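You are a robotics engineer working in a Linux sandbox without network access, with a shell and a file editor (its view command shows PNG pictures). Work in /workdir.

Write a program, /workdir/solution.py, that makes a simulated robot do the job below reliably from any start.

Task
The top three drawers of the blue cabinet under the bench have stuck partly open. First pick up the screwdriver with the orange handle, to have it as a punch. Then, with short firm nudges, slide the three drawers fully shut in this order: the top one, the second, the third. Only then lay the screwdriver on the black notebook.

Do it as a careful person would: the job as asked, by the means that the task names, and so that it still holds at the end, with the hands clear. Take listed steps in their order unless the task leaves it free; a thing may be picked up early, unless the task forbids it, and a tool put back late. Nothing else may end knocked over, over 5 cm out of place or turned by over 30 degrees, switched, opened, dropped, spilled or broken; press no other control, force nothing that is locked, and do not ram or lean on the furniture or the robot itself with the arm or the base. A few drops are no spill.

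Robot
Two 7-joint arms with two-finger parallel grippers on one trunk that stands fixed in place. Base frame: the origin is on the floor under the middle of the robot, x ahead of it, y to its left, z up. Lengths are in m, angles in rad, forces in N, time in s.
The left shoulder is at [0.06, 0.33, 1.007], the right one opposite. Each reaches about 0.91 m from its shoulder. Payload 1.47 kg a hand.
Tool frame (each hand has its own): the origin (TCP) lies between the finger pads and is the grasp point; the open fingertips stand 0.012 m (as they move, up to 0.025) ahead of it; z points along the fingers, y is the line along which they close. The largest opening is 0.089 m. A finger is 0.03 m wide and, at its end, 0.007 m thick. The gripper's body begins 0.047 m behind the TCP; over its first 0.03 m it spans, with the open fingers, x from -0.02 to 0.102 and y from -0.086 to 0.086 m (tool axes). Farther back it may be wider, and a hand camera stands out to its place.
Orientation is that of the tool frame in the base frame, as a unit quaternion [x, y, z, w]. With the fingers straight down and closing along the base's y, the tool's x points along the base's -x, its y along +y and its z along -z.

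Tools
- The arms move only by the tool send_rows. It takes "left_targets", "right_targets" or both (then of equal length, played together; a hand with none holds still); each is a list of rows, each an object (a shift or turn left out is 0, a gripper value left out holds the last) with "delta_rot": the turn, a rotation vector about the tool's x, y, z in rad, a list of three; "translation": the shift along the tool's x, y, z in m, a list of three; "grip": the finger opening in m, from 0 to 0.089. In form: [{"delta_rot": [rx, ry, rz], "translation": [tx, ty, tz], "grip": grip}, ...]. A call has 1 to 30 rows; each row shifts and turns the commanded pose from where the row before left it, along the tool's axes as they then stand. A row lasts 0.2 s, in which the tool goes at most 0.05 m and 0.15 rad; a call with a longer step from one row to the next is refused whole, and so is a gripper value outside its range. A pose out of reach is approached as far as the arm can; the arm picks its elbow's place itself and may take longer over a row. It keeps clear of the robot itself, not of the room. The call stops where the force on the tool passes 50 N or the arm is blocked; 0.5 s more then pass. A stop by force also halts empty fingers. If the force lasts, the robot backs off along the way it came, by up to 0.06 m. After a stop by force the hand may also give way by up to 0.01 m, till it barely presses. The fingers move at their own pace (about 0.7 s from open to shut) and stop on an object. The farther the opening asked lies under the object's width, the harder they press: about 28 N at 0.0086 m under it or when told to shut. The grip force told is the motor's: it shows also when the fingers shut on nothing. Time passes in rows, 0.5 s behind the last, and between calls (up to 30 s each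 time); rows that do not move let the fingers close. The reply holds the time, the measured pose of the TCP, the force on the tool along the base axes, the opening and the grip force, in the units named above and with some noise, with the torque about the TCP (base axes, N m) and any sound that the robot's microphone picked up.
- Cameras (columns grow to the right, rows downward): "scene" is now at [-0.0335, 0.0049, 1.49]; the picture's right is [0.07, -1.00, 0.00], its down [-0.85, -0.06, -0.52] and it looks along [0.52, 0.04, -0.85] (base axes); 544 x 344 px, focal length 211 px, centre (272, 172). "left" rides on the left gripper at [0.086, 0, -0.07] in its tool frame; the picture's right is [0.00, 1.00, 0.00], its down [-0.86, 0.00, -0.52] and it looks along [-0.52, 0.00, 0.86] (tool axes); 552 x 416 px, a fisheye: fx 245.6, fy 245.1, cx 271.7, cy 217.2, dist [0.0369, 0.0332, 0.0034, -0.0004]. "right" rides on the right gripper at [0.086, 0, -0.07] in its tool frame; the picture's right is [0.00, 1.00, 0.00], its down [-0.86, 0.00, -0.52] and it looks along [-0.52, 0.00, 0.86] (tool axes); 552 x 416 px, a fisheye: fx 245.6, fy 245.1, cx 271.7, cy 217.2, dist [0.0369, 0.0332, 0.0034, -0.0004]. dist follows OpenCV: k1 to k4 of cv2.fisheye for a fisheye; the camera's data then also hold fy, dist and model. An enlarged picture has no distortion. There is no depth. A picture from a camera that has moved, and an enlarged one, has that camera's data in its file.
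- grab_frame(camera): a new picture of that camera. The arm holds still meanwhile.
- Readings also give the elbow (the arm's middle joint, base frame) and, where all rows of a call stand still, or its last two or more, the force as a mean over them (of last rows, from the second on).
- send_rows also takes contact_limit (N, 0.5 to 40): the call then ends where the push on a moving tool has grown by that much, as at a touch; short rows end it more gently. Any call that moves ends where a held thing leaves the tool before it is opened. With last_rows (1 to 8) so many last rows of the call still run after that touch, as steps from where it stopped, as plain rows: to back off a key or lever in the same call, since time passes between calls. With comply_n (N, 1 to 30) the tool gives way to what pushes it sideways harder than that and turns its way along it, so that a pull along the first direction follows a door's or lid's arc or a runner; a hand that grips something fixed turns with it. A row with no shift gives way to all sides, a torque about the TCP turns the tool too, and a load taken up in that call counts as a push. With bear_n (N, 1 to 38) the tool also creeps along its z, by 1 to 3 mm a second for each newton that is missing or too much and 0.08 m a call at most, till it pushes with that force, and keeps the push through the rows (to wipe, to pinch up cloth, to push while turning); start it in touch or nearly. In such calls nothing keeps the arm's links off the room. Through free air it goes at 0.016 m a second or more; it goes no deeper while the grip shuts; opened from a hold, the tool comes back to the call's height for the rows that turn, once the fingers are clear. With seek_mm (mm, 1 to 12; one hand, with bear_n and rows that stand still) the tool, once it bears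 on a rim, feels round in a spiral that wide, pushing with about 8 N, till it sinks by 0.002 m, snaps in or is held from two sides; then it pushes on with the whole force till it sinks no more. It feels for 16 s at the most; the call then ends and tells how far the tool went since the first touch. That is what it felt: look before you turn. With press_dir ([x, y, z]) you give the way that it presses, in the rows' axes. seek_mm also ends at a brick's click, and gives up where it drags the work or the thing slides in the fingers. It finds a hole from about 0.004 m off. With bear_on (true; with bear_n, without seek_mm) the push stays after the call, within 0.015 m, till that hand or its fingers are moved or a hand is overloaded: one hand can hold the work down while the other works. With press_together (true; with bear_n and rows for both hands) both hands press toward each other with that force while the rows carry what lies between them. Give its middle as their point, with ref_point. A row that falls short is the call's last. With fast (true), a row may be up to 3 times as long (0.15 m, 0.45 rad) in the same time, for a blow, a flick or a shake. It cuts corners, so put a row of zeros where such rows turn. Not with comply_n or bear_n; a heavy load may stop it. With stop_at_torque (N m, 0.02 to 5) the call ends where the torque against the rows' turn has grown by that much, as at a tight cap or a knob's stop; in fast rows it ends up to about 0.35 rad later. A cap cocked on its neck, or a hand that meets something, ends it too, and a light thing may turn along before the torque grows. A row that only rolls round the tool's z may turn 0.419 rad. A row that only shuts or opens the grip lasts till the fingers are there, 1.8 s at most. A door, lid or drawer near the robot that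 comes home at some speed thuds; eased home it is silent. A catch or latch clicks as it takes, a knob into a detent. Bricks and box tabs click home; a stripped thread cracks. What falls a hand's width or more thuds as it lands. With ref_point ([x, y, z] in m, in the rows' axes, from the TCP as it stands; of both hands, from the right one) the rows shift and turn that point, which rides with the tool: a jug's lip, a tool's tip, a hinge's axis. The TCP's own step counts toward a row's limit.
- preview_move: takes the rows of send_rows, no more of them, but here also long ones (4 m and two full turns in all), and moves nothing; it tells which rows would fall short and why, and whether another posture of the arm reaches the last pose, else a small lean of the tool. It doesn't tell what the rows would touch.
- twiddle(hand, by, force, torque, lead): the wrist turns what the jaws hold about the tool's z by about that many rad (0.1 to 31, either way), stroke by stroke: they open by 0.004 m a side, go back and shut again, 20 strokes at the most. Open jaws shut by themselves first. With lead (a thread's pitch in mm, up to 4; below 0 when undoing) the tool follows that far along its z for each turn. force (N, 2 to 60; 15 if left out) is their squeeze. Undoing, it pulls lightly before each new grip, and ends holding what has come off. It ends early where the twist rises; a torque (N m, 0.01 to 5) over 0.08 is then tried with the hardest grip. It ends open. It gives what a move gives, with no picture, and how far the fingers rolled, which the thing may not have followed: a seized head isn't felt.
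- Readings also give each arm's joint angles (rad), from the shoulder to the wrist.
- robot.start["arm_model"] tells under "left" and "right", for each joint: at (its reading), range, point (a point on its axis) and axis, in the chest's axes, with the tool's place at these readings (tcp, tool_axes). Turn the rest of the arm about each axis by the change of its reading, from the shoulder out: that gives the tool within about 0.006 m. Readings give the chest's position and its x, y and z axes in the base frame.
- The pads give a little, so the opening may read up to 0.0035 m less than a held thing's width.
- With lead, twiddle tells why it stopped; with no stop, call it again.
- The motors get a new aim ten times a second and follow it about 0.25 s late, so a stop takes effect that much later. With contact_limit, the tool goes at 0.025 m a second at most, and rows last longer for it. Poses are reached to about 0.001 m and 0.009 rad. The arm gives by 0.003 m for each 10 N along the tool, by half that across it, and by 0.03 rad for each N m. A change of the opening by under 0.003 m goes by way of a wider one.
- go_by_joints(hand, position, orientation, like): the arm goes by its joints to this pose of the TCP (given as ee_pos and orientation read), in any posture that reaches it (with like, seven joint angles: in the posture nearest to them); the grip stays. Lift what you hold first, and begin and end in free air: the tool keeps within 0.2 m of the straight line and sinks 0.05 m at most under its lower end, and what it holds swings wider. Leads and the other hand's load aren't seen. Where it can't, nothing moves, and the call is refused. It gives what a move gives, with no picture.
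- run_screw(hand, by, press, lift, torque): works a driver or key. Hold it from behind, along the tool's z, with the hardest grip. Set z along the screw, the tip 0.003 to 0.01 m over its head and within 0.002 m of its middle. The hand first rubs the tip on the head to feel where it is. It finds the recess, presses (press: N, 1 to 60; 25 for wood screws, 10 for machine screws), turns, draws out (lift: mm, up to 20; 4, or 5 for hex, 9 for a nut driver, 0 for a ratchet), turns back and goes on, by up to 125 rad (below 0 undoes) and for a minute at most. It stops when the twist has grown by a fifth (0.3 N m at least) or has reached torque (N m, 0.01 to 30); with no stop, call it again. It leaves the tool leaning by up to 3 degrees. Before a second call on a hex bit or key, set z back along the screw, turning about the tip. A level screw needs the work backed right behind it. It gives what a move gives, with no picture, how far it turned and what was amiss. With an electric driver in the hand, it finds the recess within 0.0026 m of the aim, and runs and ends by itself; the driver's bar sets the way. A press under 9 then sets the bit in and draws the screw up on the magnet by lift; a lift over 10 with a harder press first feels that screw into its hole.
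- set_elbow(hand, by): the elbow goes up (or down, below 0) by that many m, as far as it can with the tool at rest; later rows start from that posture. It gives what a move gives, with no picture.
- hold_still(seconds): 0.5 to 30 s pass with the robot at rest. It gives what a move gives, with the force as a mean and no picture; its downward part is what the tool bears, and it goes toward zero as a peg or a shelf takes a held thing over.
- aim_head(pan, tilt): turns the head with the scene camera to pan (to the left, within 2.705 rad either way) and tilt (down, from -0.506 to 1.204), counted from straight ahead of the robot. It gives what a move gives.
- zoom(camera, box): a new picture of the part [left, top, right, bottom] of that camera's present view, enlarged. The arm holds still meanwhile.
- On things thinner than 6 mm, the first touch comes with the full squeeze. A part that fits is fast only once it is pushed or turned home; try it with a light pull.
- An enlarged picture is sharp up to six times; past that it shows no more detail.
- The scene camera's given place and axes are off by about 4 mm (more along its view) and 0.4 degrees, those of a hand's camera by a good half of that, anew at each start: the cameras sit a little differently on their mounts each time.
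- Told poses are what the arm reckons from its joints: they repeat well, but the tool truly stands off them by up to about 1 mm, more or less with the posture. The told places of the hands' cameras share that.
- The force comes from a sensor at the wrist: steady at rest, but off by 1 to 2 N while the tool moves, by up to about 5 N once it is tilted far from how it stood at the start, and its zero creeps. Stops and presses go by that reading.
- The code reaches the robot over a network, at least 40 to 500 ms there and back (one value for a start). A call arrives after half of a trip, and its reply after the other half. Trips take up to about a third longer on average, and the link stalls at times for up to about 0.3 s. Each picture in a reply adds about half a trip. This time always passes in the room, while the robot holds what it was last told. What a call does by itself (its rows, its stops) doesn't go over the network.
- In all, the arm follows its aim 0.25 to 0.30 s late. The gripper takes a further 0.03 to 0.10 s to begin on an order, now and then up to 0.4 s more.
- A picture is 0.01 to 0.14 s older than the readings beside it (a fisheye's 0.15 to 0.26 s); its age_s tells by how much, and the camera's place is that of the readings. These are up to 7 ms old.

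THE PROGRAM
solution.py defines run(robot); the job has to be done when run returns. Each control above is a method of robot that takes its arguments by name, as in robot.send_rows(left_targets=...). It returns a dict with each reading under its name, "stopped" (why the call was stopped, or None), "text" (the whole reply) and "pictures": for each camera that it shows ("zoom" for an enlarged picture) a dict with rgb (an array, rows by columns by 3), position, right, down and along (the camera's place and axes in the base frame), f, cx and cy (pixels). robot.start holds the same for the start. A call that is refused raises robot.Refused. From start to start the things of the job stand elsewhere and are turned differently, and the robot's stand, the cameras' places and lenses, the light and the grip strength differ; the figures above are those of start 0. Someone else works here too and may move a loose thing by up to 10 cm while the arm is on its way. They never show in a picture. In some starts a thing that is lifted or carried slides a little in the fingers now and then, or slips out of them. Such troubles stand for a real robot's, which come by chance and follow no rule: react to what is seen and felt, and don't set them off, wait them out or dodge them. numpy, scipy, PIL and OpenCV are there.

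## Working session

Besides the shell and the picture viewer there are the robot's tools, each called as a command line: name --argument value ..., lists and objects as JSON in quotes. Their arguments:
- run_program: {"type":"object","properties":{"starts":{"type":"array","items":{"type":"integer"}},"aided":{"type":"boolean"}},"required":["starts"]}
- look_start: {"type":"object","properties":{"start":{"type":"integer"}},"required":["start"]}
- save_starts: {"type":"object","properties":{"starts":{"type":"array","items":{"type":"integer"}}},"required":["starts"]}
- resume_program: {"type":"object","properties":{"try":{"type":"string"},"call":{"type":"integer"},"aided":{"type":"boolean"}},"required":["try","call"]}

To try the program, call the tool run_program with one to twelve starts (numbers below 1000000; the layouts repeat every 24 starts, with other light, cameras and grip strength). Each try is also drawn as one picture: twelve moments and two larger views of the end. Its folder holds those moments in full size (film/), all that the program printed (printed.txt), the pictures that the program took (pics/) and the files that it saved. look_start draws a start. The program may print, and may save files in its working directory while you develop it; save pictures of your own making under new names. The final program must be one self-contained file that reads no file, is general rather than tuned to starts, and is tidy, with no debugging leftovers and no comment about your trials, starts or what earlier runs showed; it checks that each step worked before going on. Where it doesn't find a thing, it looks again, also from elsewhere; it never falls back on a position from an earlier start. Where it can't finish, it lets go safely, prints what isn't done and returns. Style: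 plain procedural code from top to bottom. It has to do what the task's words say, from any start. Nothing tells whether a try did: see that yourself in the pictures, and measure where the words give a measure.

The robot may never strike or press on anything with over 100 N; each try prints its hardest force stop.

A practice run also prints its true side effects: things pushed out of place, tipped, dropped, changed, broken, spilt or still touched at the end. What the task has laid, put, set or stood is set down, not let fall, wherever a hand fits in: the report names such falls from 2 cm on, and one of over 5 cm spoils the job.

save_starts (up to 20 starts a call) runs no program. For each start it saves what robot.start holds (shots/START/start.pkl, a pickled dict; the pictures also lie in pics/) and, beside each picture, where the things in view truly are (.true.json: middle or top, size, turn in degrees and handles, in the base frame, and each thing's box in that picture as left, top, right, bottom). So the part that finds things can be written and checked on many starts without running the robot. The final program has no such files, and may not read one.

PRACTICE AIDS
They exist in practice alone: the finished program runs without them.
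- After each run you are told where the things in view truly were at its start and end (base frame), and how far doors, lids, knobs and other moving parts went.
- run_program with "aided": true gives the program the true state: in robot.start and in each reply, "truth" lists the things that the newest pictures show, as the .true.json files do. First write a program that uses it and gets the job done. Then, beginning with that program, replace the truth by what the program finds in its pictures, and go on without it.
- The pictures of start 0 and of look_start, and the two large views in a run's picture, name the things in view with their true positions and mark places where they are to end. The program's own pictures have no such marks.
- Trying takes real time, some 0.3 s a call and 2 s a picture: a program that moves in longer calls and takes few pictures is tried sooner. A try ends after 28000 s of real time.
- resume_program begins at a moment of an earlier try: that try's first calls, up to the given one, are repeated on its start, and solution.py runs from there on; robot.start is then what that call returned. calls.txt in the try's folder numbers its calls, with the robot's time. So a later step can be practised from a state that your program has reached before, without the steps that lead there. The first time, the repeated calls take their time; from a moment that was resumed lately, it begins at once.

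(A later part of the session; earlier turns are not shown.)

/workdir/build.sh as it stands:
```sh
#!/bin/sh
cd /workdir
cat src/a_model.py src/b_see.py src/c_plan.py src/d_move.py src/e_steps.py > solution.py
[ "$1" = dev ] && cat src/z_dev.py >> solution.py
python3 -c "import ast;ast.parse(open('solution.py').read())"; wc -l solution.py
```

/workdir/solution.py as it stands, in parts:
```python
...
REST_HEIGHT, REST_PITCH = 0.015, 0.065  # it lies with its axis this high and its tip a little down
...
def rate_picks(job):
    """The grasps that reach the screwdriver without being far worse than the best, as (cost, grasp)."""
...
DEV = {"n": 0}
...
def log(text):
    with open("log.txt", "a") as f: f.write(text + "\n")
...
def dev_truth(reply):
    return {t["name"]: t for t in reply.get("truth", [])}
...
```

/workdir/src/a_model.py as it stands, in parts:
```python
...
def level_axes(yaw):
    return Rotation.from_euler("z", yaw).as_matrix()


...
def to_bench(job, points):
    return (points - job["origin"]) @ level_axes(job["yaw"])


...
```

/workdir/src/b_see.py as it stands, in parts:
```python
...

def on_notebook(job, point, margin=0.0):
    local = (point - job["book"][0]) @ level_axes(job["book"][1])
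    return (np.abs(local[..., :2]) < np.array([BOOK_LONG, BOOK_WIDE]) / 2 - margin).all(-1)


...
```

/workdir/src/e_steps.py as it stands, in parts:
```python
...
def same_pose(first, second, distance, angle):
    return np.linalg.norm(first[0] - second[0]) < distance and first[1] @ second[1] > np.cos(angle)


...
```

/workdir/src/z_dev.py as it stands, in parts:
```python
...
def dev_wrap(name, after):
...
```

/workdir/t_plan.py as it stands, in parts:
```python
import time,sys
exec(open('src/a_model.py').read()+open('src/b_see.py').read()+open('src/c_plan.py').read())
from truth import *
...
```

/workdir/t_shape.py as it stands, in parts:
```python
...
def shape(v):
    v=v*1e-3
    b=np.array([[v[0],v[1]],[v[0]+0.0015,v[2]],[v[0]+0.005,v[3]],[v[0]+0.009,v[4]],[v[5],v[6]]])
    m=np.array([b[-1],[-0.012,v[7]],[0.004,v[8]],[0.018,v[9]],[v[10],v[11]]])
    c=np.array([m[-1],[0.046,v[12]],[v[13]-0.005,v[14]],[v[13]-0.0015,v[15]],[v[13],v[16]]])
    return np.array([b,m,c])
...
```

```bash
cd /workdir && cat src/c_plan.py src/d_move.py
```

```text
# ---------------------------------------------------------------- planning

def joint_cost(arm, joints):
    """Grows toward the joints' limits and toward a stretched arm; infinite where they are too near."""
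    room = np.minimum(joints - arm["range"][:, 0], arm["range"][:, 1] - joints).min(-1)
    cost = 3 * np.maximum(0.45 - room, 0) + 2 * np.maximum(1.1 - joints[..., 3], 0)
    return np.where((room > 0.12) & (joints[..., 3] > 0.65), cost, np.inf)


def clearance_cost(clear):
    return np.where(clear > MIN_CLEAR, 60 * np.maximum(GOOD_CLEAR - clear, 0), np.inf)


def rate_strokes(job, hand, starts, ends, rotations, balls, rooms, here):
    """Cost and first posture of straight moves of the tool. `rooms` holds the obstacles at points along them.

    With `here`, the arms' present postures count too; without, the other arm is taken to be out of the way.
    """
    arm = job["arms"][hand]
    first, reached = postures(arm, starts, rotations)
    costs = np.where(reached, 0.0, np.inf)
    joints = first.copy()
    for part, boxes in zip(np.linspace(0, 1, len(rooms)), rooms):
        alive = np.nonzero(np.isfinite(costs))
        position = (starts + part * (ends - starts))[alive[0]]
        joints[alive], arrived = converge(arm, joints[alive], position, rotations[alive[0]], 6 if part else 1)
        swing = np.abs(joints[alive] - first[alive]).max(-1)
        cost = joint_cost(arm, joints[alive]) + 3 * np.maximum(swing - 0.5, 0)
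        cost += clearance_cost(clearance(job, hand, joints[alive], balls, boxes, here))
        costs[alive] = np.maximum(costs[alive], np.where(arrived & (swing < 1.0), cost, np.inf))
    if here:
        costs += 0.08 * np.linalg.norm(first - joints_now(job, hand), axis=-1)
    return costs.min(1), first[np.arange(len(first)), costs.argmin(1)]


def best_stroke(job, hand, starts, ends, rotations, dislikes, balls, rooms, here):
    """The cheapest of these straight moves. They are tried in the order of their dislike, a batch at a time.

    After repeated setbacks the dislikes are shaken up, so that another move gets its turn.
    """
    dislikes = dislikes + job["random"].uniform(0, 0.7 * max(job["setbacks"] - 1, 0), len(dislikes))
    starts, ends = (np.broadcast_to(points, (len(rotations), 3)) for points in (starts, ends))
    clear = np.minimum(*(box_clearance(boxes, hand_centres(balls, points, rotations), balls[:, 3], balls[:, 4])
                         for points, boxes in ((starts, rooms[0]), (ends, rooms[-1]))))
    wrists = ends - WRIST_BEHIND * rotations[..., 2]
    near = np.linalg.norm(wrists - job["arms"][hand]["point"][1], axis=-1) < WRIST_REACH
    bounds = np.where(near, dislikes + clearance_cost(clear), np.inf)
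    order = np.argsort(bounds)[:np.isfinite(bounds).sum()]
    best = {"cost": np.inf}
    for batch in np.split(order, range(60, len(order), 60)):
        if not len(batch) or bounds[batch[0]] > best["cost"] - 0.4:
            break
        costs, joints = rate_strokes(job, hand, starts[batch], ends[batch], rotations[batch], balls, rooms, here)
        costs += dislikes[batch]
        if costs.min() < best["cost"]:
            index = batch[costs.argmin()]
            best = {"cost": costs.min(), "joints": joints[costs.argmin()], "index": index,
                    "start": starts[index], "end": ends[index], "rotation": rotations[index]}
    return best


def turned(axis, angles):
    return Rotation.from_rotvec(np.multiply.outer(angles, axis)).as_matrix()


def facing_down(yaw, tilt):
    """Tool orientations with the camera looking toward `yaw` and the fingers tilted that way from straight down."""
    fingers, back = heading(yaw, np.pi / 2 - tilt), -heading(yaw, -tilt)
    return np.stack([back, np.cross(fingers, back), fingers], -1)


def plan_parking(job, hand):
    """A place high up at the arm's own side."""
    side = np.sign(job["arms"][hand]["point"][0][1])
    x, y, z, yaw = combinations((0.25, 0.15, 0.05), (0.66, 0.58, 0.74), (1.22, 1.12), (0.0, -0.8, 0.8))
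    places = np.stack([x, side * y, z], -1)
    return best_stroke(job, hand, places, places, facing_down(yaw, 0.0), 0.01 * np.arange(len(x)),
                       balls_now(job, hand), [obstacles(job)], True)


def plan_overview(job, hand, along):
    """A place before the bench, near v = `along`, from where the camera sees the bench top and the pulls."""
    u, v, z, yaw, tilt = combinations((-0.25, -0.19, -0.31), np.linspace(-0.24, 0.24, 7), (1.25, 1.17),
                                      np.linspace(-0.6, 0.6, 5), (0.38, 0.2))
    rotations = facing_down(job["yaw"] + yaw, tilt)
    places = from_bench(job, u, along + v, z) - rotations @ CAMERA
    dislikes = 6 * np.abs(u + 0.25) + 6 * np.abs(v) + 4 * (1.25 - z) + 1.5 * np.abs(yaw) + 3 * (0.38 - tilt)
    return best_stroke(job, hand, places, places, rotations, dislikes, balls_now(job, hand), [obstacles(job)], True)


def planned_hold(way, tilt, lean=0.0, along=0.0):
    """Hold for a grasp with the tip toward `way` along the tool's x, as deep as the bench lets the fingers go."""
    corners = FINGER_WIDE / 2 * abs(np.sin(tilt - REST_PITCH)) + (HELD_GAP[1] / 2 + 0.004) * np.abs(np.sin(lean))
    inside = (REST_HEIGHT - along * REST_PITCH - 0.0015 - corners) / (np.cos(tilt - REST_PITCH) * np.cos(lean))
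    axis = np.array([way * np.cos(tilt), 0.0, np.sin(tilt)])
    return np.multiply.outer(FINGER_AHEAD - inside, UP) - np.multiply.outer(along, axis), axis


def approach_poses(hold, middles, axes, leans):
    """Where the tool hovers, where it ends and how it is turned when the screwdriver lies in these poses."""
    rotations = hand_rotation(hold[1], axes, leans)
    ends = middles - (rotations @ hold[0][..., None])[..., 0]
    return ends - HOVER * unit(rotations[..., 2] - UP), ends, rotations


def grasp_poses(lying, way, tilt, lean, along, twist):
    """The approach for a grasp `along` the handle. With a twist, the closing fingers turn the screwdriver that far."""
    axes = heading(yaw_of(lying[1]) + twist, REST_PITCH)
    middles = lying[0] + np.asarray(along)[..., None] * (lying[1] - axes)
    return approach_poses(planned_hold(way, tilt, lean, along), middles, axes, lean)


def bench_rooms(job, touch=("bench", "notebook")):
    return [obstacles(job, touch)] * 2


def plan_pick(job, hand, way, tilt, lying, firm, here=False, limit=np.inf):
    """The approach to the lying screwdriver for this grasp, if there is one that is disliked less than `limit`.

    A firm grasp is square to the handle and deep enough to carry it by. Others reach farther, but only drag it.
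    """
    rooms = bench_rooms(job) if on_notebook(job, lying[0]) else bench_rooms(job, ("bench",))
    best = {"cost": np.inf, "gap": WIDE_GAP}
    for gap, twists in ((WIDE_GAP, (0.0, -0.3, 0.3)), (NARROW_GAP, (0.0,)), (WIDEST_GAP, (-0.6, 0.6))):
        lean, along, twist = variants = combinations(LEANS, (0.0, -0.016, 0.016), twists)
        dislikes = (gap == NARROW_GAP) + 10 * np.abs(lean) + 100 * np.abs(along) + 9 * np.abs(twist)
        loose = (along != 0) | (twist != 0) | (planned_hold(way, tilt, lean)[0][:, 2] > FINGER_AHEAD - 0.004)
        dislikes[(dislikes > min(limit, best["cost"])) | (loose & firm)] = np.inf
        plan = best_stroke(job, hand, *grasp_poses(lying, way, tilt, *variants), dislikes, hand_balls(gap), rooms, here)
        if plan["cost"] < best["cost"]:
            best = dict(plan, gap=gap, variant=variants[:, plan["index"]])
    return best


def plan_drag(job, hand, lying):
    """A short shift over the bench toward the arm, away from the instruments and clear of the notebook."""
    yaw, length = combinations(np.radians(np.arange(0, 360, 20)), (0.03, 0.06, 0.1))
    shifts = length[:, None] * heading(yaw)
    line = lying[0] + np.linspace(BUTT, TIP, 8)[:, None] * lying[1] + shifts[:, None]
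    depth = to_bench(job, line)[..., 0]
    dislikes = (np.linalg.norm(lying[0] + shifts - job["arms"][hand]["point"][1], axis=-1)
                + 10 * np.maximum(0.05 - depth[:, :4].min(1), 0) + 2 * np.maximum(depth.max(1) - 0.2, 0)
                + 0.05 * on_notebook(job, line, -0.02).sum(1) + 0.1 * on_notebook(job, lying[0] + shifts, -0.05))
    return shifts[np.argmin(dislikes)]


def plan_nudges(job, hand, hold, drawer, here=False):
    """The stroke that takes the tip from just before a drawer's lip to where the lip is when it is shut.

    The two pads make a hinge about which the handle turns easily. So the push should have no lever about it,
    and it had best stand upright, so that a turn about it cannot take the tip over or under the lip.
    """
    v, yaw, roll, pitch = combinations(np.linspace(-0.24, 0.24, 9), np.radians([0, -15, 15, -30, 30, -45, 45]),
                                       np.radians([0, -25, 25, -50, 50, -70, 70, -90, 90, -110, 110]),
                                       np.radians([0, -9, 9]))
    inward, leftward, _ = level_axes(job["yaw"]).T
    rotations = turned(inward, roll) @ turned(UP, yaw) @ turned(leftward, pitch) @ hand_rotation(hold[1], inward, 0.0)
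    ends = from_bench(job, LIP_SHUT, v, LIP_MIDDLE[drawer]) - rotations @ tip_of(hold)
    starts = ends - (job["openings"][drawer] + STAND_OFF) * inward
    dislikes = np.abs(v) + 3 * yaw ** 2 + 1.5 * np.cos(roll) ** 2 + 7 * np.abs(pitch)
    rooms = []
    for left in (1.0, 0.5, 0.0):
        openings = job["openings"] * np.concatenate([np.zeros(drawer), [left], np.ones(len(DRAWERS) - drawer - 1)])
        rooms.append(obstacles(job, ("cabinet", *DRAWERS[:drawer + 1]), openings))
    balls = hand_balls(HELD_GAP[1], hold)
    balls[:-2, 4] = 0
    return best_stroke(job, hand, starts, ends, rotations, dislikes, balls, rooms, here)


def plan_laying(job, hand, hold, here=False):
    """The approach that lays the screwdriver on the middle of the notebook, best along it."""
    long, wide, yaw, lean = combinations((0.0, -0.025, 0.025), (0.0, -0.02, 0.02),
                                         np.radians(np.arange(0, 360, 15)), LEANS)
    centres = job["book"][0] + np.stack([long, wide, np.zeros_like(long)], -1) @ level_axes(job["book"][1]).T
    axes = heading(job["book"][1] + yaw, REST_PITCH)
    middles = centres - MIDDLE * axes * [1, 1, 0] + REST_HEIGHT * UP
    overhang = (np.maximum(np.abs(long) + (TIP - MIDDLE) * np.abs(np.cos(yaw)) - BOOK_LONG / 2 + 0.01, 0)
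                + np.maximum(np.abs(wide) + (TIP - MIDDLE) * np.abs(np.sin(yaw)) - BOOK_WIDE / 2 + 0.01, 0))
    dislikes = 60 * overhang + 12 * np.hypot(long, wide) + 8 * np.abs(lean)
    plan = best_stroke(job, hand, *approach_poses(hold, middles, axes, lean), dislikes,
                       hand_balls(NARROW_GAP, hold), bench_rooms(job), here)
    if "index" in plan:
        plan.update(lying=(middles[plan["index"]], axes[plan["index"]]), lean=lean[plan["index"]])
    return plan


def work_left(job, hand, hold):
    """Cost of the rest of the job with this hold; a part that needs a new grasp first costs a fixed sum."""
    nudging = 0.0
    for drawer in np.flatnonzero(~job["shut"])[::-1]:
        nudging += plan_nudges(job, hand, hold, drawer)["cost"]
        if not np.isfinite(nudging):
            return 3 * REGRASP
    laying = plan_laying(job, hand, hold)["cost"]
    return min(nudging, REGRASP) + min(laying, 3 * REGRASP if job["shut"].all() else REGRASP)


def grasps():
    """All grasps as (dislike, hand, way, tilt), the squarest first."""
    return sorted((7 * tilt ** 2, hand, way, REST_PITCH + tilt) for hand in HANDS for way in (-1, 1)
                  for tilt in np.radians([0, -15, 15, -28, 28, -40, 40, -50, 50]))


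def rate_picks(job, firm):
    """The grasps that reach the screwdriver without being far worse than the best, as (cost, grasp)."""
    picks, limit = [], np.inf
    for dislike, *grasp in grasps():
        picks.append((dislike + plan_pick(job, *grasp, job["lying"], firm, limit=limit - dislike)["cost"], grasp))
        limit = min(limit, picks[-1][0] + 5)
    return sorted(pick for pick in picks if pick[0] < limit)


def choose_grasp(job):
    """The firm grasp that makes the pick and the rest of the job cheapest; None if none reaches."""
    best = (np.inf, None)
    for cost, (hand, way, tilt) in rate_picks(job, firm=True):
        if cost < best[0]:
            best = min(best, (cost + work_left(job, hand, planned_hold(way, tilt)), (hand, way, tilt)))
    return best[1]


def plan_resting(job, hand, hold, again):
    """The approach that sets the screwdriver on a free part of the bench; with `again`, for a better grasp."""
    u, v, yaw = combinations((0.09, 0.14), np.linspace(-0.5, 0.5, 11), np.radians(np.arange(0, 360, 30)))
    axes = heading(job["yaw"] + yaw, REST_PITCH)
    middles = from_bench(job, u, v, BENCH_TOP + REST_HEIGHT) - MIDDLE / 2 * axes * [1, 1, 0]
    line = middles[:, None] + np.linspace(BUTT, TIP, 6)[:, None] * axes[:, None]
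    depth = to_bench(job, line)[..., 0]
    free = (depth.min(1) > 0.03) & (depth.max(1) < 0.24) & ~np.any(on_notebook(job, line, -0.055), axis=-1)
    middles, axes = middles[free], axes[free]
    dislikes = np.linalg.norm(middles[:, :2], axis=-1)
    if again:
        regrasps = []
        for dislike, taker, way, tilt in grasps()[:12]:
            new = planned_hold(way, tilt)
            picks = rate_strokes(job, taker, *approach_poses(new, middles, axes, 0.0), hand_balls(WIDE_GAP),
                                 bench_rooms(job), False)[0]
            regrasps.append(dislike + picks + work_left(job, taker, new))
        dislikes += np.min(regrasps, axis=0)
    plan = best_stroke(job, hand, *approach_poses(hold, middles, axes, 0.0), dislikes, hand_balls(NARROW_GAP, hold),
                       bench_rooms(job), True)
    if "index" in plan:
        plan.update(lying=(middles[plan["index"]], axes[plan["index"]]), lean=0.0)
    return plan


def plan_path(job, hand, goal):
    """Postures that lead to the goal through free air, if possible without a detour toward the instruments."""
    arm, balls, boxes = job["arms"][hand], balls_now(job, hand), obstacles(job)
    ends = np.array([joints_now(job, hand), goal])
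    centres = np.concatenate([arm_centres(arm, ends), hand_centres(balls, *tool_pose(arm, ends))], -2)
    depth = max(to_bench(job, centres)[..., 0].max() + 0.12, 0.08)
    behind = (job["origin"], level_axes(job["yaw"]), np.array([depth, -3, 0]), np.array([3, 3, 3]), False)
    for room, margin in (([*boxes, behind], GOOD_CLEAR), (boxes, GOOD_CLEAR), (boxes, 2 * MIN_CLEAR)):
        path = search_path(job, hand, ends, room, margin)
        if path is not None:
            return path
    return []


def search_path(job, hand, ends, boxes, margin):
    """A path between two postures: two random trees are grown toward each other, then the way is shortened."""
    arm, balls, random = job["arms"][hand], balls_now(job, hand), job["random"]
    at_ends = clearance(job, hand, ends, balls, boxes) - 0.003

    def reach(start, target):
        line = np.linspace(start, target, int(np.linalg.norm(target - start) / 0.05) + 2)
        needed = (at_ends + 0.08 * np.linalg.norm(line[:, None] - ends, axis=-1)).min(-1)
        blocked = clearance(job, hand, line, balls, boxes) < np.minimum(needed, margin)
        return line[max(np.argmax(blocked) - 2, 0)] if blocked.any() else target

    def grow(tree, target):
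        parent = int(np.argmin(np.linalg.norm(np.array([branch[-1] for branch in tree]) - target, axis=1)))
        tree.append(tree[parent] + [reach(tree[parent][-1], target)])
        return tree[-1][-1]

    trees = ([[ends[0]]], [[ends[1]]])
    low, high = arm["range"].T + [[0.15], [-0.15]]
    low[3] = 0.65
    for attempt in range(600):
        side = attempt % 2
        seed = trees[side][random.integers(len(trees[side]))][-1]
        target = np.clip(seed + random.normal(size=7) * random.uniform(0.1, 0.7), low, high) if attempt else ends[0]
        newest = grow(trees[side], target)
        if np.array_equal(grow(trees[1 - side], newest), newest):
            break
    else:
        return None
    path = trees[0][-1] + trees[1][-1][-2::-1]
    for _ in range(60 if attempt else 0):
        i, j = sorted(random.choice(len(path) - 1, 2, replace=False))
        cut = [path[k] + random.uniform() * (path[k + 1] - path[k]) for k in (i, j)]
        if np.array_equal(reach(*cut), cut[1]):
            path = path[:i + 1] + cut + path[j + 1:]
    steps = [path[0]]
    while len(path) > 1:
        path = path[next((k for k in range(len(path) - 1, 1, -1)
                          if np.array_equal(reach(path[0], path[k]), path[k])), 1):]
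        steps += straight_steps(arm, steps[-1], path[0])
    return steps[1:]


def straight_steps(arm, start, end):
    """Halve a move by joints until the tool keeps near a straight line in each piece."""
    places = tool_pose(arm, np.linspace(start, end, 9))[0]
    stray = np.linalg.norm(places - np.linspace(places[0], places[-1], 9), axis=1).max()
    if stray < 0.1 and places[:, 2].min() > places[[0, -1], 2].min() - 0.03 and np.abs(end - start).max() < 2:
        return [end]
    return straight_steps(arm, start, (start + end) / 2) + straight_steps(arm, (start + end) / 2, end)


# ---------------------------------------------------------------- moving

def command(job, control, **arguments):
    """Call a control of the robot, keep its readings, and notice a lost screwdriver or an unwanted stop."""
    job["reading"] = reply = control(**arguments)
    if job["holder"] and not HELD_GAP[0] < reply[job["holder"] + "_finger_gap"] < HELD_GAP[1]:
        job["holder"] = None
        raise Setback("the screwdriver slipped out of the fingers")
    if reply["stopped"] and "contact_limit" not in arguments and "left the tool" not in reply["stopped"]:
        raise Setback(f"a move was {reply['stopped']}")
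    return reply


def send(job, hand, rows, **options):
    return command(job, job["robot"].send_rows, **{hand + "_targets": rows}, **options)


def set_grip(job, hand, gap):
    return send(job, hand, [{"grip": gap}])


def slide(job, hand, position, rotation=None, step=0.02, **options):
    """Move the tool along a straight line; gives the robot's reply."""
    place, now = pose_now(job, hand)
    turn = Rotation.from_matrix(now.T @ (now if rotation is None else rotation)).as_rotvec()
    count = min(30, 1 + int(max(np.linalg.norm(position - place) / step, np.linalg.norm(turn) / 0.08)))
    rows = [{"translation": ((position - place) @ now @ turned(turn, row / count) / count).tolist(),
             "delta_rot": (turn / count).tolist()} for row in range(count)]
    return send(job, hand, rows, **options)


def go_to(job, hand, joints, halvings=3):
    """Go to a posture by the joints. Where the robot refuses, go by halves, and slide the tool over a short piece."""
    position, rotation = tool_pose(job["arms"][hand], joints)
    try:
        command(job, job["robot"].go_by_joints, hand=hand, position=position.tolist(),
                orientation=Rotation.from_matrix(rotation).as_quat().tolist(), like=joints.tolist())
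    except job["robot"].Refused:
        now = joints_now(job, hand)
        if np.abs(joints - now).max() < 0.45:
            slide(job, hand, position, rotation)
        elif halvings:
            go_to(job, hand, (now + joints) / 2, halvings - 1)
            go_to(job, hand, joints, halvings - 1)


def travel(job, hand, plan):
    """Take an arm through free air to the first posture of a plan."""
    if not np.isfinite(plan["cost"]):
        raise Setback(f"the {hand} arm has no free posture for its next move")
    for _ in range(5):
        if np.abs(joints_now(job, hand) - plan["joints"]).max() < 0.05:
            return
        for joints in plan_path(job, hand, plan["joints"]):
            go_to(job, hand, joints)
            if np.abs(joints_now(job, hand) - joints).max() > 0.15:
                break
        else:
            if np.linalg.norm(pose_now(job, hand)[0] - plan["start"]) < 0.01:
                return
    raise Setback(f"the {hand} arm found no way to its next place")


def park(job, hand):
    if abs(pose_now(job, hand)[0][1]) < 0.56 or pose_now(job, hand)[0][2] < 1.1:
        travel(job, hand, plan_parking(job, hand))


def look(job, hand):
    return job["robot"].grab_frame(camera=hand)["pictures"][hand]
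```

```bash
cd /workdir && cat src/e_steps.py src/z_dev.py
```

```text
# ---------------------------------------------------------------- the steps of the job

def find_workplace(job):
    """Find the bench's edge and the cabinet; if they are not in view, swing the hands' cameras about."""
    if find_bench(job, [job["robot"].start["pictures"][hand] for hand in HANDS]):
        return
    for yaw, tilt in ((0.0, 0.3), (0.5, 0.0), (-0.5, 0.0), (0.0, -0.3)):
        for hand in HANDS:
            slide(job, hand, pose_now(job, hand)[0], facing_down(yaw, tilt))
        if find_bench(job, [look(job, hand) for hand in HANDS]):
            return
    raise Stuck("the bench and the cabinet were not found")


def overview(job, hand, along, wanted):
    """Look over the bench from before it, and note where the wanted things are. Tells which were seen."""
    park(job, OTHER[hand])
    travel(job, hand, plan_overview(job, hand, along))
    picture = look(job, hand)
    refine_edge(job, [picture])
    seen = set()
    for name, find in (("book", find_notebook), ("lying", find_screwdriver), ("openings", find_openings)):
        found = find(job, picture) if name in wanted else None
        if found is not None:
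            job[name] = found
            seen.add(name)
    if "openings" in seen:
        job["centred"] = job["centred"] or centre_cabinet(job, picture, job["openings"][0])
        job["shut"] &= job["openings"] < 0.02
        job["openings"] = np.where(job["shut"], 0.0, np.maximum(job["openings"], 0.0))
    return seen


def survey(job, *wanted):
    """Look from one place after another until all that is wanted has been seen."""
    missing = set(wanted)
    for along in (0.05, 0.3, -0.2, 0.15, -0.08, 0.42, -0.35):
        side = from_bench(job, -0.25, along, 0.0)[1]
        if job["holder"]:
            job["hand"] = job["holder"]
        elif job["hand"] is None or abs(side) > 0.25:
            job["hand"] = "left" if side > 0 else "right"
        try:
            missing -= overview(job, job["hand"], along, wanted)
        except Setback as setback:
            print(f"Looking from elsewhere: {setback}.")
        if not missing:
            return
    names = {"openings": "the drawers' pulls", "book": "the notebook", "lying": "the screwdriver"}
    raise Stuck(" and ".join(names[name] for name in sorted(missing)) + " could not be found")


def see_hold(job):
    """Measure how the screwdriver sits in the fingers now."""
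    hand = job["holder"]
    for _ in range(2):
        hold = find_hold(job, look(job, hand), hand, job["hold"])
        if hold is not None:
            job["hold"] = (hold[0] + job["bias"], hold[1])
            return
        command(job, job["robot"].hold_still, seconds=0.5)
    raise Setback("the handle is not to be made out in the fingers")


def same_pose(first, second, distance, angle):
    return np.linalg.norm(first[0] - second[0]) < distance and first[1] @ second[1] > np.cos(angle)


def rise_and_look(job, hand, position):
    slide(job, hand, position)
    job["lying"] = find_screwdriver(job, look(job, hand))


def reach_handle(job, grasp, firm):
    """Bring the open fingers down round the handle. Gives the plan, with the screwdriver's pose as seen from near."""
    hand = job["hand"] = grasp[0]
    lying, job["lying"] = job["lying"], None
    park(job, OTHER[hand])
    plan = plan_pick(job, *grasp, lying, firm, here=True)
    set_grip(job, hand, plan["gap"])
    travel(job, hand, plan)
    seen = find_screwdriver(job, look(job, hand))
    if seen is None or not same_pose(seen, lying, 0.02, 0.2):
        job["lying"] = seen
        raise Setback("the screwdriver is not where it was")

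    above, grip, rotation = grasp_poses(seen, *grasp[1:], *plan["variant"])
    slide(job, hand, above + 0.4 * (grip - above), rotation)
    slide(job, hand, grip, rotation, contact_limit=6)
    there, shares, _ = fit_lying(job, look(job, hand), seen[0], yaw_of(seen[1]))
    down = np.linalg.norm(pose_now(job, hand)[0] - grip) < 0.005
    if not (down and max(shares) > 0.7 and same_pose(there, seen, 0.01, 0.15)):
        rise_and_look(job, hand, above)
        raise Setback("the fingers did not come down round the handle")
    return dict(plan, lying=seen, start=above, end=grip)


def drag_nearer(job):
    """Where no firm grasp reaches the screwdriver, pinch it anyhow and draw it over the bench to a better place."""
    picks = rate_picks(job, firm=False)
    if not picks:
        job["lying"] = None
        raise Setback("no grasp reaches the screwdriver")
    grasp = picks[0][1]
    hand, plan = grasp[0], reach_handle(job, grasp, firm=False)
    if set_grip(job, hand, 0.0)[hand + "_finger_gap"] > HELD_GAP[0]:
        slide(job, hand, plan["end"] + plan_drag(job, hand, plan["lying"]) + 0.002 * UP, step=0.005, contact_limit=8)
    set_grip(job, hand, plan["gap"])
    rise_and_look(job, hand, pose_now(job, hand)[0] + plan["start"] - plan["end"])


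def pick_up(job, grasp):
    """Take the screwdriver by its grip, and lift it if it sits in the fingers as planned."""
    hand, plan = grasp[0], reach_handle(job, grasp, firm=True)
    planned, hold = planned_hold(*grasp[1:], plan["variant"][0]), None
    if HELD_GAP[0] < set_grip(job, hand, 0.0)[hand + "_finger_gap"] < HELD_GAP[1]:
        hold = find_hold(job, look(job, hand), hand, planned)
    if hold is None or not same_pose(hold, planned, 0.014, 0.25):
        set_grip(job, hand, plan["gap"])
        rise_and_look(job, hand, plan["start"])
        raise Setback("the fingers did not close squarely on the handle")
    # The handle still lies on the bench, so an error in its height is the camera's and is taken out from now on.
    position, rotation = pose_now(job, hand)
    error = np.clip(plan["lying"][0] - position - rotation @ hold[0], -0.007, 0.007)[2]
    job["holder"], job["hold"], job["bias"] = hand, hold, error * rotation[2] * [1, 0, 1]
    slide(job, hand, plan["start"])
    see_hold(job)


def nudge(job, hand, length):
    """One short push toward the cabinet and back off the lip; a faster one would set the drawer's contents rolling."""
    inward = heading(job["yaw"]) @ pose_now(job, hand)[1]
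    push = (DRAW_BACK + length) / 2
    return send(job, hand, [{"translation": (step * inward).tolist()} for step in (push, push, 0.0, -DRAW_BACK)])


def nudge_home(job, plan, drawer):
    """Nudge a drawer along the planned stroke; ends early if the screwdriver has shifted too far for that plan."""
    hand, inward, rotation = job["holder"], heading(job["yaw"]), plan["rotation"]
    home = plan["end"] + rotation @ tip_of(job["hold"])

    def tool_place(short):
        return home - short * inward - rotation @ tip_of(job["hold"])

    nudges = int(np.ceil(max(job["openings"][drawer] - EASE, 0.0) / NUDGE))
    stops = np.linspace(job["openings"][drawer], EASE, nudges + 1)
    heard = ""
    for before, after in zip(stops, stops[1:]):
        see_hold(job)
        if np.linalg.norm(tool_place(0.0) - plan["end"]) > 0.015:
            return
        slide(job, hand, tool_place(before + DRAW_BACK), rotation)
        heard += nudge(job, hand, before - after)["text"]
        job["openings"][drawer] = after
    slide(job, hand, tool_place(EASE), rotation)
    touch = slide(job, hand, tool_place(-EASE), rotation, step=0.0015, contact_limit=5)
    felt = touch["stopped"] and np.linalg.norm(tool_place(0.0) - pose_now(job, hand)[0]) < 0.007
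    if not (felt or "click" in heard + touch["text"]):
        raise Setback(f"the {DRAWERS[drawer]} drawer was neither felt nor heard to come home")
    job["openings"][drawer], job["shut"][drawer] = 0.0, True


def shut_drawer(job):
    """Bring the tip before the highest open drawer and nudge it. Gives False if this hold cannot do it."""
    hand, drawer = job["holder"], int(np.argmin(job["shut"]))
    plan = plan_nudges(job, hand, job["hold"], drawer, here=True)
    if not np.isfinite(plan["cost"]) or abs(job["hold"][1][2]) > 0.85:
        return False
    travel(job, hand, plan)
    try:
        nudge_home(job, plan, drawer)
    except Setback as setback:
        slide(job, hand, plan["start"], plan["rotation"])
        survey(job, "openings")
        raise setback
    slide(job, hand, pose_now(job, hand)[0] - 0.03 * heading(job["yaw"]))
    return True


def set_down(job, plan):
    """From above its place, lower the screwdriver until it rests, let go and rise."""
    hand = job["holder"]
    above, rest, rotation = approach_poses(job["hold"], *plan["lying"], plan["lean"])
    slide(job, hand, rest + 0.25 * (above - rest), rotation)
    stopped = slide(job, hand, rest - 0.011 * UP, rotation, step=0.002, contact_limit=4)["stopped"]
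    if not stopped or pose_now(job, hand)[0][2] > rest[2] + 0.015:
        slide(job, hand, above)
        raise Setback("the screwdriver did not come to rest where it should")
    job["holder"] = None
    set_grip(job, hand, NARROW_GAP)
    rise_and_look(job, hand, above)


def rest_on_bench(job, again=True):
    """Set the screwdriver on a free part of the bench; with `again`, where a better grasp can take it."""
    plan = plan_resting(job, job["holder"], job["hold"], again)
    travel(job, job["holder"], plan)
    see_hold(job)
    set_down(job, plan)


def lay_on_notebook(job):
    """Lay the screwdriver on the notebook. Gives False if this hold cannot do it."""
    hand = job["holder"]
    plan = plan_laying(job, hand, job["hold"], here=True)
    if not np.isfinite(plan["cost"]):
        return False
    travel(job, hand, plan)
    planned, hold = job["book"], job["hold"]
    seen = find_notebook(job, look(job, hand))
    if seen is None:
        survey(job, "book")
        raise Setback("the notebook is not where it was")
    job["book"] = seen
    see_hold(job)
    if (np.linalg.norm(seen[0] - planned[0]) > 0.025 or abs(np.sin(seen[1] - planned[1])) > 0.2
            or not same_pose(hold, job["hold"], 0.012, 0.12)):
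        raise Setback("the notebook or the screwdriver has shifted")
    plan["lying"] = (plan["lying"][0] + seen[0] - planned[0], plan["lying"][1])
    set_down(job, plan)
    return True


def next_step(job):
    """Do whatever comes next; gives True when the job is seen to be done."""
    if job["holder"] is None:
        if job["lying"] is None:
            survey(job, "book", "lying")
        grasp = choose_grasp(job)
        if grasp is None:
            drag_nearer(job)
        else:
            pick_up(job, grasp)
    elif not job["shut"].all():
        if job["setbacks"] == 3 or not shut_drawer(job):
            rest_on_bench(job)
        elif job["shut"].all():
            survey(job, "openings", "book")
    elif not lay_on_notebook(job):
        rest_on_bench(job)
    else:
        survey(job, "book", "lying")
        grip, middle = job["lying"][0], job["lying"][0] + MIDDLE * job["lying"][1]
        return on_notebook(job, grip) and on_notebook(job, middle, 0.03)
    return False


def work(job):
    """Take step after step until the job is done; after a setback, go on from how things then stand."""
    find_workplace(job)
    survey(job, "openings", "book", "lying")
    for _ in range(40):
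        try:
            if next_step(job):
                return
            job["setbacks"] = 0
        except Setback as setback:
            print(f"Trying again: {setback}.")
            job["setbacks"] += 1
            if job["setbacks"] > 6:
                break
    raise Stuck("too many steps went wrong")


def let_go(job):
    """Set the screwdriver down on the bench, if it is held, and take that hand away."""
    for _ in range(3):
        hand = job["holder"]
        if hand is None:
            return
        try:
            rest_on_bench(job, again=False)
            park(job, hand)
        except Setback as setback:
            print(f"While letting go: {setback}.")


def run(robot):
    job = {"robot": robot, "reading": robot.start, "arms": {hand: build_arm(robot.start, hand) for hand in HANDS},
           "random": np.random.default_rng(0), "setbacks": 0, "hand": None, "centred": False,
           "openings": np.full(len(DRAWERS), 0.14), "shut": np.zeros(len(DRAWERS), bool),
           "book": None, "lying": None, "holder": None, "hold": None, "bias": None}
    try:
        work(job)
    except (Stuck, Setback) as reason:
        let_go(job)
        undone = [f"shutting the {name} drawer" for name, shut in zip(DRAWERS, job["shut"]) if not shut]
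        print(f"Stopped, as {reason}. Not done: {', '.join(undone + ['laying the screwdriver on the notebook'])}.")
    else:
        print("Done: the three drawers are shut and the screwdriver lies on the notebook.")


# ================================================================ development only
import pickle, time
np.set_printoptions(precision=3, suppress=True, linewidth=200)
DEV = {"n": 0}
import builtins
def log(text):
    with open("log.txt", "a") as f: f.write(text + "\n")
def print(text):
    builtins.print(text); log(">>> " + text)
def dev_truth(reply):
    return {t["name"]: t for t in reply.get("truth", [])}
def look(job, hand):
    reply = job["robot"].grab_frame(camera=hand)
    DEV["n"] += 1; DEV["truth"] = dev_truth(reply)
    import sys
    who = sys._getframe(1).f_code.co_name
    keep = {k: v for k, v in job.items() if k not in ("robot", "random")}
    keep["reading"] = {k: v for k, v in job["reading"].items() if k not in ("pictures",)}
    pic = dict(reply["pictures"][hand]); pic["rgb"] = cv2.imencode(".png", pic["rgb"])[1]
    pickle.dump({"job": keep, "hand": hand, "picture": pic, "truth": DEV["truth"], "who": who}, open(f"look_{DEV['n']:03d}_{who}.pkl", "wb"))
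    return reply["pictures"][hand]
def dev_wrap(name, after):
    inner = globals()[name]
    def outer(*a, **k):
        t = time.process_time(); r = inner(*a, **k)
        try: text = after(r, *a, **k)
        except Exception as e: text = f"dev error {e!r}"
        if text is not None: log(f"[{a[0]['reading']['clock']:6.1f} #{DEV['n']}] {name} {text} ({time.process_time() - t:.1f}s)")
        return r
    globals()[name] = outer
def dev_sd():
    t = DEV.get("truth", {}).get("cross screwdriver")
    if t is None: return None
    g, c = np.array(t["handles"][0]), np.array(t["centre"])
    return g, c, t
def dev_hold(r, job, picture, hand, guess):
    if r is None: return "None"
    p, R = pose_now(job, hand); text = f"mid {(r[0]+job["bias"])*1000} pitch {np.degrees(np.arcsin(r[1][2])):.1f}"
    if dev_sd():
        g, c, t = dev_sd(); a = unit(c - g)
        text += f" true mid {(g - p) @ R*1000} pitch {np.degrees(np.arcsin((a @ R)[2]) + REST_PITCH):.1f} y {(a @ R)[1]:.2f} " + " ".join(f"{x['now']}" for n, x in DEV["truth"].items() if "drawer" in n)
    return text
def dev_lying(r, job, picture):
    if r is None: return "None"
    text = f"{to_bench(job, r[0])} {np.degrees(yaw_of(r[1])):.0f}"
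    if dev_sd():
        g, c, t = dev_sd(); text += f" err {(r[0] - g) * 1000} {np.degrees(wrap(yaw_of(r[1]) - np.radians(t['yaw']))):.1f}"
    return text
def dev_book(r, job, picture):
    if r is None: return "None"
    text = f"{to_bench(job, r[0])} {np.degrees(r[1]):.0f}"
    t = DEV.get("truth", {}).get("notebook")
    if t: text += f" err {(r[0] - t['centre'])[:2] * 1000} {(np.degrees(r[1]) - t['yaw']) % 180 - 90:.1f}"
    return text
def dev_plan(r, job, hand, *a, **k):
    return f"{hand} cost {r['cost']:.2f} {r.get('start')} q {r.get('joints')}" if k.get("here", True) and (k.get("here") or len(a) < 2 or a[-1] is True or a[-1] is False) else None
def dev_command(r, job, control, **a):
    if "like" in a:
        e = joints_now(job, a["hand"]) - a["like"]
        return f"joints {a['hand']} off {np.abs(e).max():.3f} {r['stopped'] or ''}"
    h = "left" if "left_targets" in a else "right"
    if r["stopped"] or "heard" in r["text"] or "contact_limit" in a:
        return f"{h} {to_bench(job, pose_now(job, h)[0])} F {r[h + '_contact_force']} gap {r[h + '_finger_gap']} {(r['stopped'] or '')[:18]} {r['text'][r['text'].find('heard'):][:40].splitlines()[0] if 'heard' in r['text'] else ''}"
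dev_wrap("find_hold", dev_hold); dev_wrap("find_screwdriver", dev_lying); dev_wrap("find_notebook", dev_book)
dev_wrap("find_openings", lambda r, job, p: f"{r} eye {to_bench(job, p['position'])} origin {job['origin']} yaw {np.degrees(job['yaw']):.2f}")
dev_wrap("centre_cabinet", lambda r, job, *a: f"{r} origin {job['origin']}")
dev_wrap("choose_grasp", lambda r, job: f"{r}")
dev_wrap("search_path", lambda r, job, hand, ends, boxes, margin: f"{hand} FAILED {len(boxes)} {margin}" if r is None else None)
dev_wrap("plan_pick", lambda r, job, *a, **k: f"{r['cost']:.2f} gap {r.get('gap')} variant {r.get('variant')}" if k.get("here") else None)
dev_wrap("fit_lying", lambda r, job, p, *a: f"{dev_lying(r[0], job, p)} shares {np.array(r[1])}" if __import__("sys")._getframe(2).f_code.co_name == "pick_up" else None)
dev_wrap("travel", lambda r, job, hand, plan: f"{hand} cost {plan['cost']:.2f} at {to_bench(job, plan['start'])} q {plan['joints']}")
dev_wrap("command", dev_command)
dev_wrap("go_to", lambda r, job, hand, joints, halvings=3: f"halved {halvings}" if halvings < 3 else None)
def dev_nudges(r, job, hand, hold, drawer, here=False):
    if here and "index" in r:
        R = level_axes(job["yaw"]).T @ r["rotation"]
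        return f"{drawer} cost {r['cost']:.2f} axis {R @ hold[1]} fingers {R[:, 2]} hinge load {np.cross(R @ hold[1], R[:, 1])[0]:.2f}"
dev_wrap("plan_nudges", dev_nudges)
```

```bash
cd /workdir && python3 - <<'E'
import re
def sub(f,a,b):
    s=open(f).read(); assert s.count(a)==1,(f,a,s.count(a)); open(f,'w').write(s.replace(a,b))
sub('src/b_see.py','''def on_notebook(job, point, margin=0.0):
''','''def on_notebook(job, point, margin=0.0):
    if job["book"] is None:
        return np.zeros(point.shape[:-1], bool)
''')
sub('src/e_steps.py','same_pose(hold, planned, 0.014, 0.25)','same_pose(hold, planned, 0.011, 0.15)')
sub('src/z_dev.py','(r[0]+job["bias"])*1000','(r[0]+(0 if job["bias"] is None else job["bias"]))*1000') if 0 else None
s=open('src/z_dev.py').read()
s=s.replace('''f"mid {(r[0]+job["bias"])*1000} pitch''','''f"mid {(r[0]+(0 if job["holder"] is None else job["bias"]))*1000} pitch''')
s=s.replace('f_code.co_name == "pick_up"','f_code.co_name == "reach_handle"')
s+='''dev_wrap("plan_drag", lambda r, job, hand, lying: f"{hand} shift {r @ level_axes(job['yaw'])}")
dev_wrap("drag_nearer", lambda r, job: f"done, now {None if job['lying'] is None else to_bench(job, job['lying'][0])}")
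'''
open('src/z_dev.py','w').write(s)
E
cat force_tail.py; cat lg.sh; cat t_mc.py; cat t_plan.py; cat src/k.py | head -30
```

```text
FORCED = {146: (50, None, None, None), -30: (-50, None, None, None), 29: (None, None, None, 0.6), -173: (40, 0.3, None, None),
          -153: (-40, 0.3, 0.016, None), -67: (None, 0.3, None, 0.3), 132: (0, None, 0.016, None), 74: (50, 0.17, 0.016, 0.6)}
_grasps, _run, _pick = grasps, run, pick_up
def grasps():
    f = DEV.get("force")
    return [g for g in _grasps() if not f or f[0] is None or abs(np.degrees(g[3] - REST_PITCH) - f[0]) < 1]
def dev_filter(dislikes, variants):
    f = DEV.get("force")
    for want, have in zip(f[1:] if f else (), variants):
        if want is not None: dislikes[np.abs(np.abs(have) - want) > 1e-6] = np.inf
def pick_up(job):
    _pick(job); DEV["force"] = None
def run(robot):
    DEV["force"] = FORCED[round(dev_truth(robot.start)["cross screwdriver"]["yaw"])]; log(f"FORCE {DEV['force']}")
    _run(robot)
#!/bin/sh
grep -v 'command joints\|plan_path' /workdir/runs/$1/log.txt | sed 's/  */ /g; s/np.float64//' | cut -c1-170
from t_plan import *
rng=np.random.default_rng(int(sys.argv[1])); mode=sys.argv[3]; bad=0; t0=time.time(); N=int(sys.argv[2])
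for k in range(N):
    s=k%24; job=mkjob(s); m0,a0=job['lying']
    while True:
        if mode=='move':
            mid=m0+rng.uniform(0.05,0.1)*heading(rng.uniform(0,2*np.pi)); ax=a0
        else:
            mid=from_bench(job,rng.uniform(0.01,0.26),rng.uniform(-0.35,0.5),BENCH_TOP+REST_HEIGHT); ax=heading(rng.uniform(0,2*np.pi),REST_PITCH)
            if min(np.linalg.norm((mid-job['arms'][h]['point'][1])[:2]) for h in HANDS)>0.82: continue
        d=to_bench(job,mid+np.array([[BUTT],[TIP],[0.0]])*ax)[:,0]
        if d[0]<0.262 and d[1]<0.275 and d[2]<0.26 and d[0]>0.0 and d[1]>-0.08 and not np.any(on_notebook(job,mid+np.linspace(BUTT,TIP,9)[:,None]*ax,-0.018)): break
    job['lying']=(mid,ax); c=rate_picks(job); bad+=not c
    if not c or c[0][0]>7:
        b=to_bench(job,mid); dist=min(np.linalg.norm((mid-job['arms'][h]['point'][1])[:2]) for h in HANDS)
        loc=np.abs((mid-job['book'][0])@level_axes(job['book'][1]))[:2]-[BOOK_LONG/2,BOOK_WIDE/2]
        print(s,f'u {b[0]:.3f} v {b[1]:.3f} yaw {np.degrees(wrap(yaw_of(ax)-job["yaw"])):.0f} dist {dist:.2f} book {np.linalg.norm(np.maximum(loc,0)):.3f}',
              f'best {c[0][0]:.1f} {c[0][1][:2]} {np.degrees(c[0][1][2]-REST_PITCH):.0f} {plan_pick(job,*c[0][1],job["lying"])["variant"]}' if c else 'NONE',flush=True)
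print('bad',bad,'of',N,f'{(time.time()-t0)/N:.1f}s each')
import time,sys
exec(open('src/a_model.py').read()+open('src/b_see.py').read()+open('src/c_plan.py').read())
from truth import *
np.set_printoptions(precision=2,suppress=True,linewidth=190)
def mkjob(s):
    d=start(s);T=truth(s)
    job=dict(reading=dict(d),arms={h:build_arm(d,h) for h in HANDS},holder=None,hold=None,openings=np.array([.08,.1,.12]),shut=np.zeros(3,bool),setbacks=0,random=np.random.default_rng(0))
    job['origin']=T['O']-0.023*T['n']; job['yaw']=yaw_of(T['n'])
    job['book']=(np.array([*T['nb']['centre'][:2],BENCH_TOP+BOOK_THICK]),np.radians(T['nb']['yaw']+90))
    job['lying']=(np.array([*T['sd']['handles'][0][:2],BENCH_TOP+REST_HEIGHT]),heading(np.radians(T['sd']['yaw']),REST_PITCH))
    return job
def setq(job,h,q):
    p,R=tool_pose(job['arms'][h],q); job['reading'].update({h+'_joint angles':q,h+'_ee_pos':p,h+'_orientation':Rotation.from_matrix(R).as_quat()})
if __name__=='__main__':
  for s in (range(24) if len(sys.argv)<2 else map(int,sys.argv[1:])):
    job=mkjob(s);t0=time.time()
    g=choose_grasp(job);t1=time.time()
    if g is None: print(s,'none');continue
    h,way,tilt=g;pk=plan_pick(job,*g,job['lying']);hold=planned_hold(way,tilt,*pk['variant'][:2])
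    def desc(k):
        r=plan_nudges(job,h,hold,k)
        if 'index' not in r: return 'none'
        R=level_axes(job['yaw']).T@r['rotation']; a=R@hold[1]
        return f"{r['cost']:.1f}(hz{abs(R[2,1]):.2f} side{np.degrees(np.arcsin(R[0,1])):.0f} lev{np.degrees(np.cross(a,R[:,1])[0]):.0f} v{to_bench(job,r['end']+r['rotation']@tip_of(hold))[1]:.2f})"
    print(s,h,way,round(np.degrees(tilt-REST_PITCH)),f"pick {pk['cost']:.1f} var {pk['variant']}",*map(desc,range(3)),f"lay {plan_laying(job,h,hold)['cost']:.1f}",f'{t1-t0:.1f}s')
import numpy as np
from scipy.spatial.transform import Rotation
UP = np.array([0.0, 0.0, 1.0])
def skew(a):
    return np.array([[0, -a[2], a[1]], [a[2], 0, -a[0]], [-a[1], a[0], 0]])
def make_arm(start, hand):
    model = start["arm_model"][hand]
    chest, turn = np.array(start["chest position"]), np.array(start["chest axes"]).T
    axis = np.array(model["axis"]) @ turn.T
    axis /= np.linalg.norm(axis, axis=1, keepdims=True)
    return {"at": np.array(model["at"]), "range": np.array(model["range"]), "axis": axis,
            "point": np.array(model["point"]) @ turn.T + chest, "tcp": turn @ model["tcp"] + chest,
            "tool": Rotation.from_matrix(turn @ np.array(model["tool_axes"]).T).as_matrix()}
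def links(arm, q):
    R = np.broadcast_to(np.eye(3), (len(q), 3, 3)); t = np.zeros((len(q), 3)); out=[]
    for j in range(7):
        a = (q[:, j] - arm["at"][j])[:, None, None]; K = skew(arm["axis"][j])
        Rn = R @ (np.eye(3) + np.sin(a) * K + (1 - np.cos(a)) * (K @ K))
        t = t + (R - Rn) @ arm["point"][j]; R = Rn; out.append((R, t))
    return out
def tool(arm, q):
    R, t = links(arm, q)[6]
    return R @ arm["tcp"] + t, R @ arm["tool"]
def jac(arm,q):
    L=links(arm,q); R,t=L[6]; p=R@arm['tcp']+t
    ax=np.stack([R@a for (R,t),a in zip(L,arm['axis'])],1); pt=np.stack([R@a+t for (R,t),a in zip(L,arm['point'])],1)
    return np.concatenate([np.cross(ax,p[:,None]-pt),ax],2).transpose(0,2,1)
```

```bash
cd /workdir && cat > force_tail.py <<'E'
FORCED = {146: (50, None, None, None), -30: (-50, None, None, None), 29: (None, None, None, 0.6), -173: (40, 0.3, None, None),
          -153: (-40, 0.3, 0.016, None), -67: (None, 0.3, None, 0.3), 132: (0, None, 0.016, None), 74: (50, 0.17, 0.016, 0.6)}
_grasps, _run, _drag, _choose = grasps, run, drag_nearer, choose_grasp
def grasps():
    f = DEV.get("force")
    return [g for g in _grasps() if not f or f[0] is None or abs(np.degrees(g[3] - REST_PITCH) - f[0]) < 1]
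def dev_filter(dislikes, variants):
    f = DEV.get("force")
    for want, have in zip(f[1:] if f else (), variants):
        if want is not None: dislikes[np.abs(np.abs(have) - want) > 1e-6] = np.inf
def choose_grasp(job):
    if DEV.get("force") and not rate_picks(job, False):
        log("forced variant does not reach"); DEV["force"] = (None,) * 4
    return None if DEV.get("force") else _choose(job)
def drag_nearer(job):
    _drag(job); DEV["force"] = None
def run(robot):
    DEV["force"] = FORCED[round(dev_truth(robot.start)["cross screwdriver"]["yaw"])]; log(f"FORCE {DEV['force']}")
    _run(robot)
E
./build.sh dev && sed -i 's/^\(        dislikes\[(dislikes > min(limit.*\)$/\1\n        dev_filter(dislikes, variants)/' solution.py && cat force_tail.py >> solution.py && grep -n dev_filter solution.py
```

```text
1305 solution.py
679:        dev_filter(dislikes, variants)
1313:def dev_filter(dislikes, variants):
```

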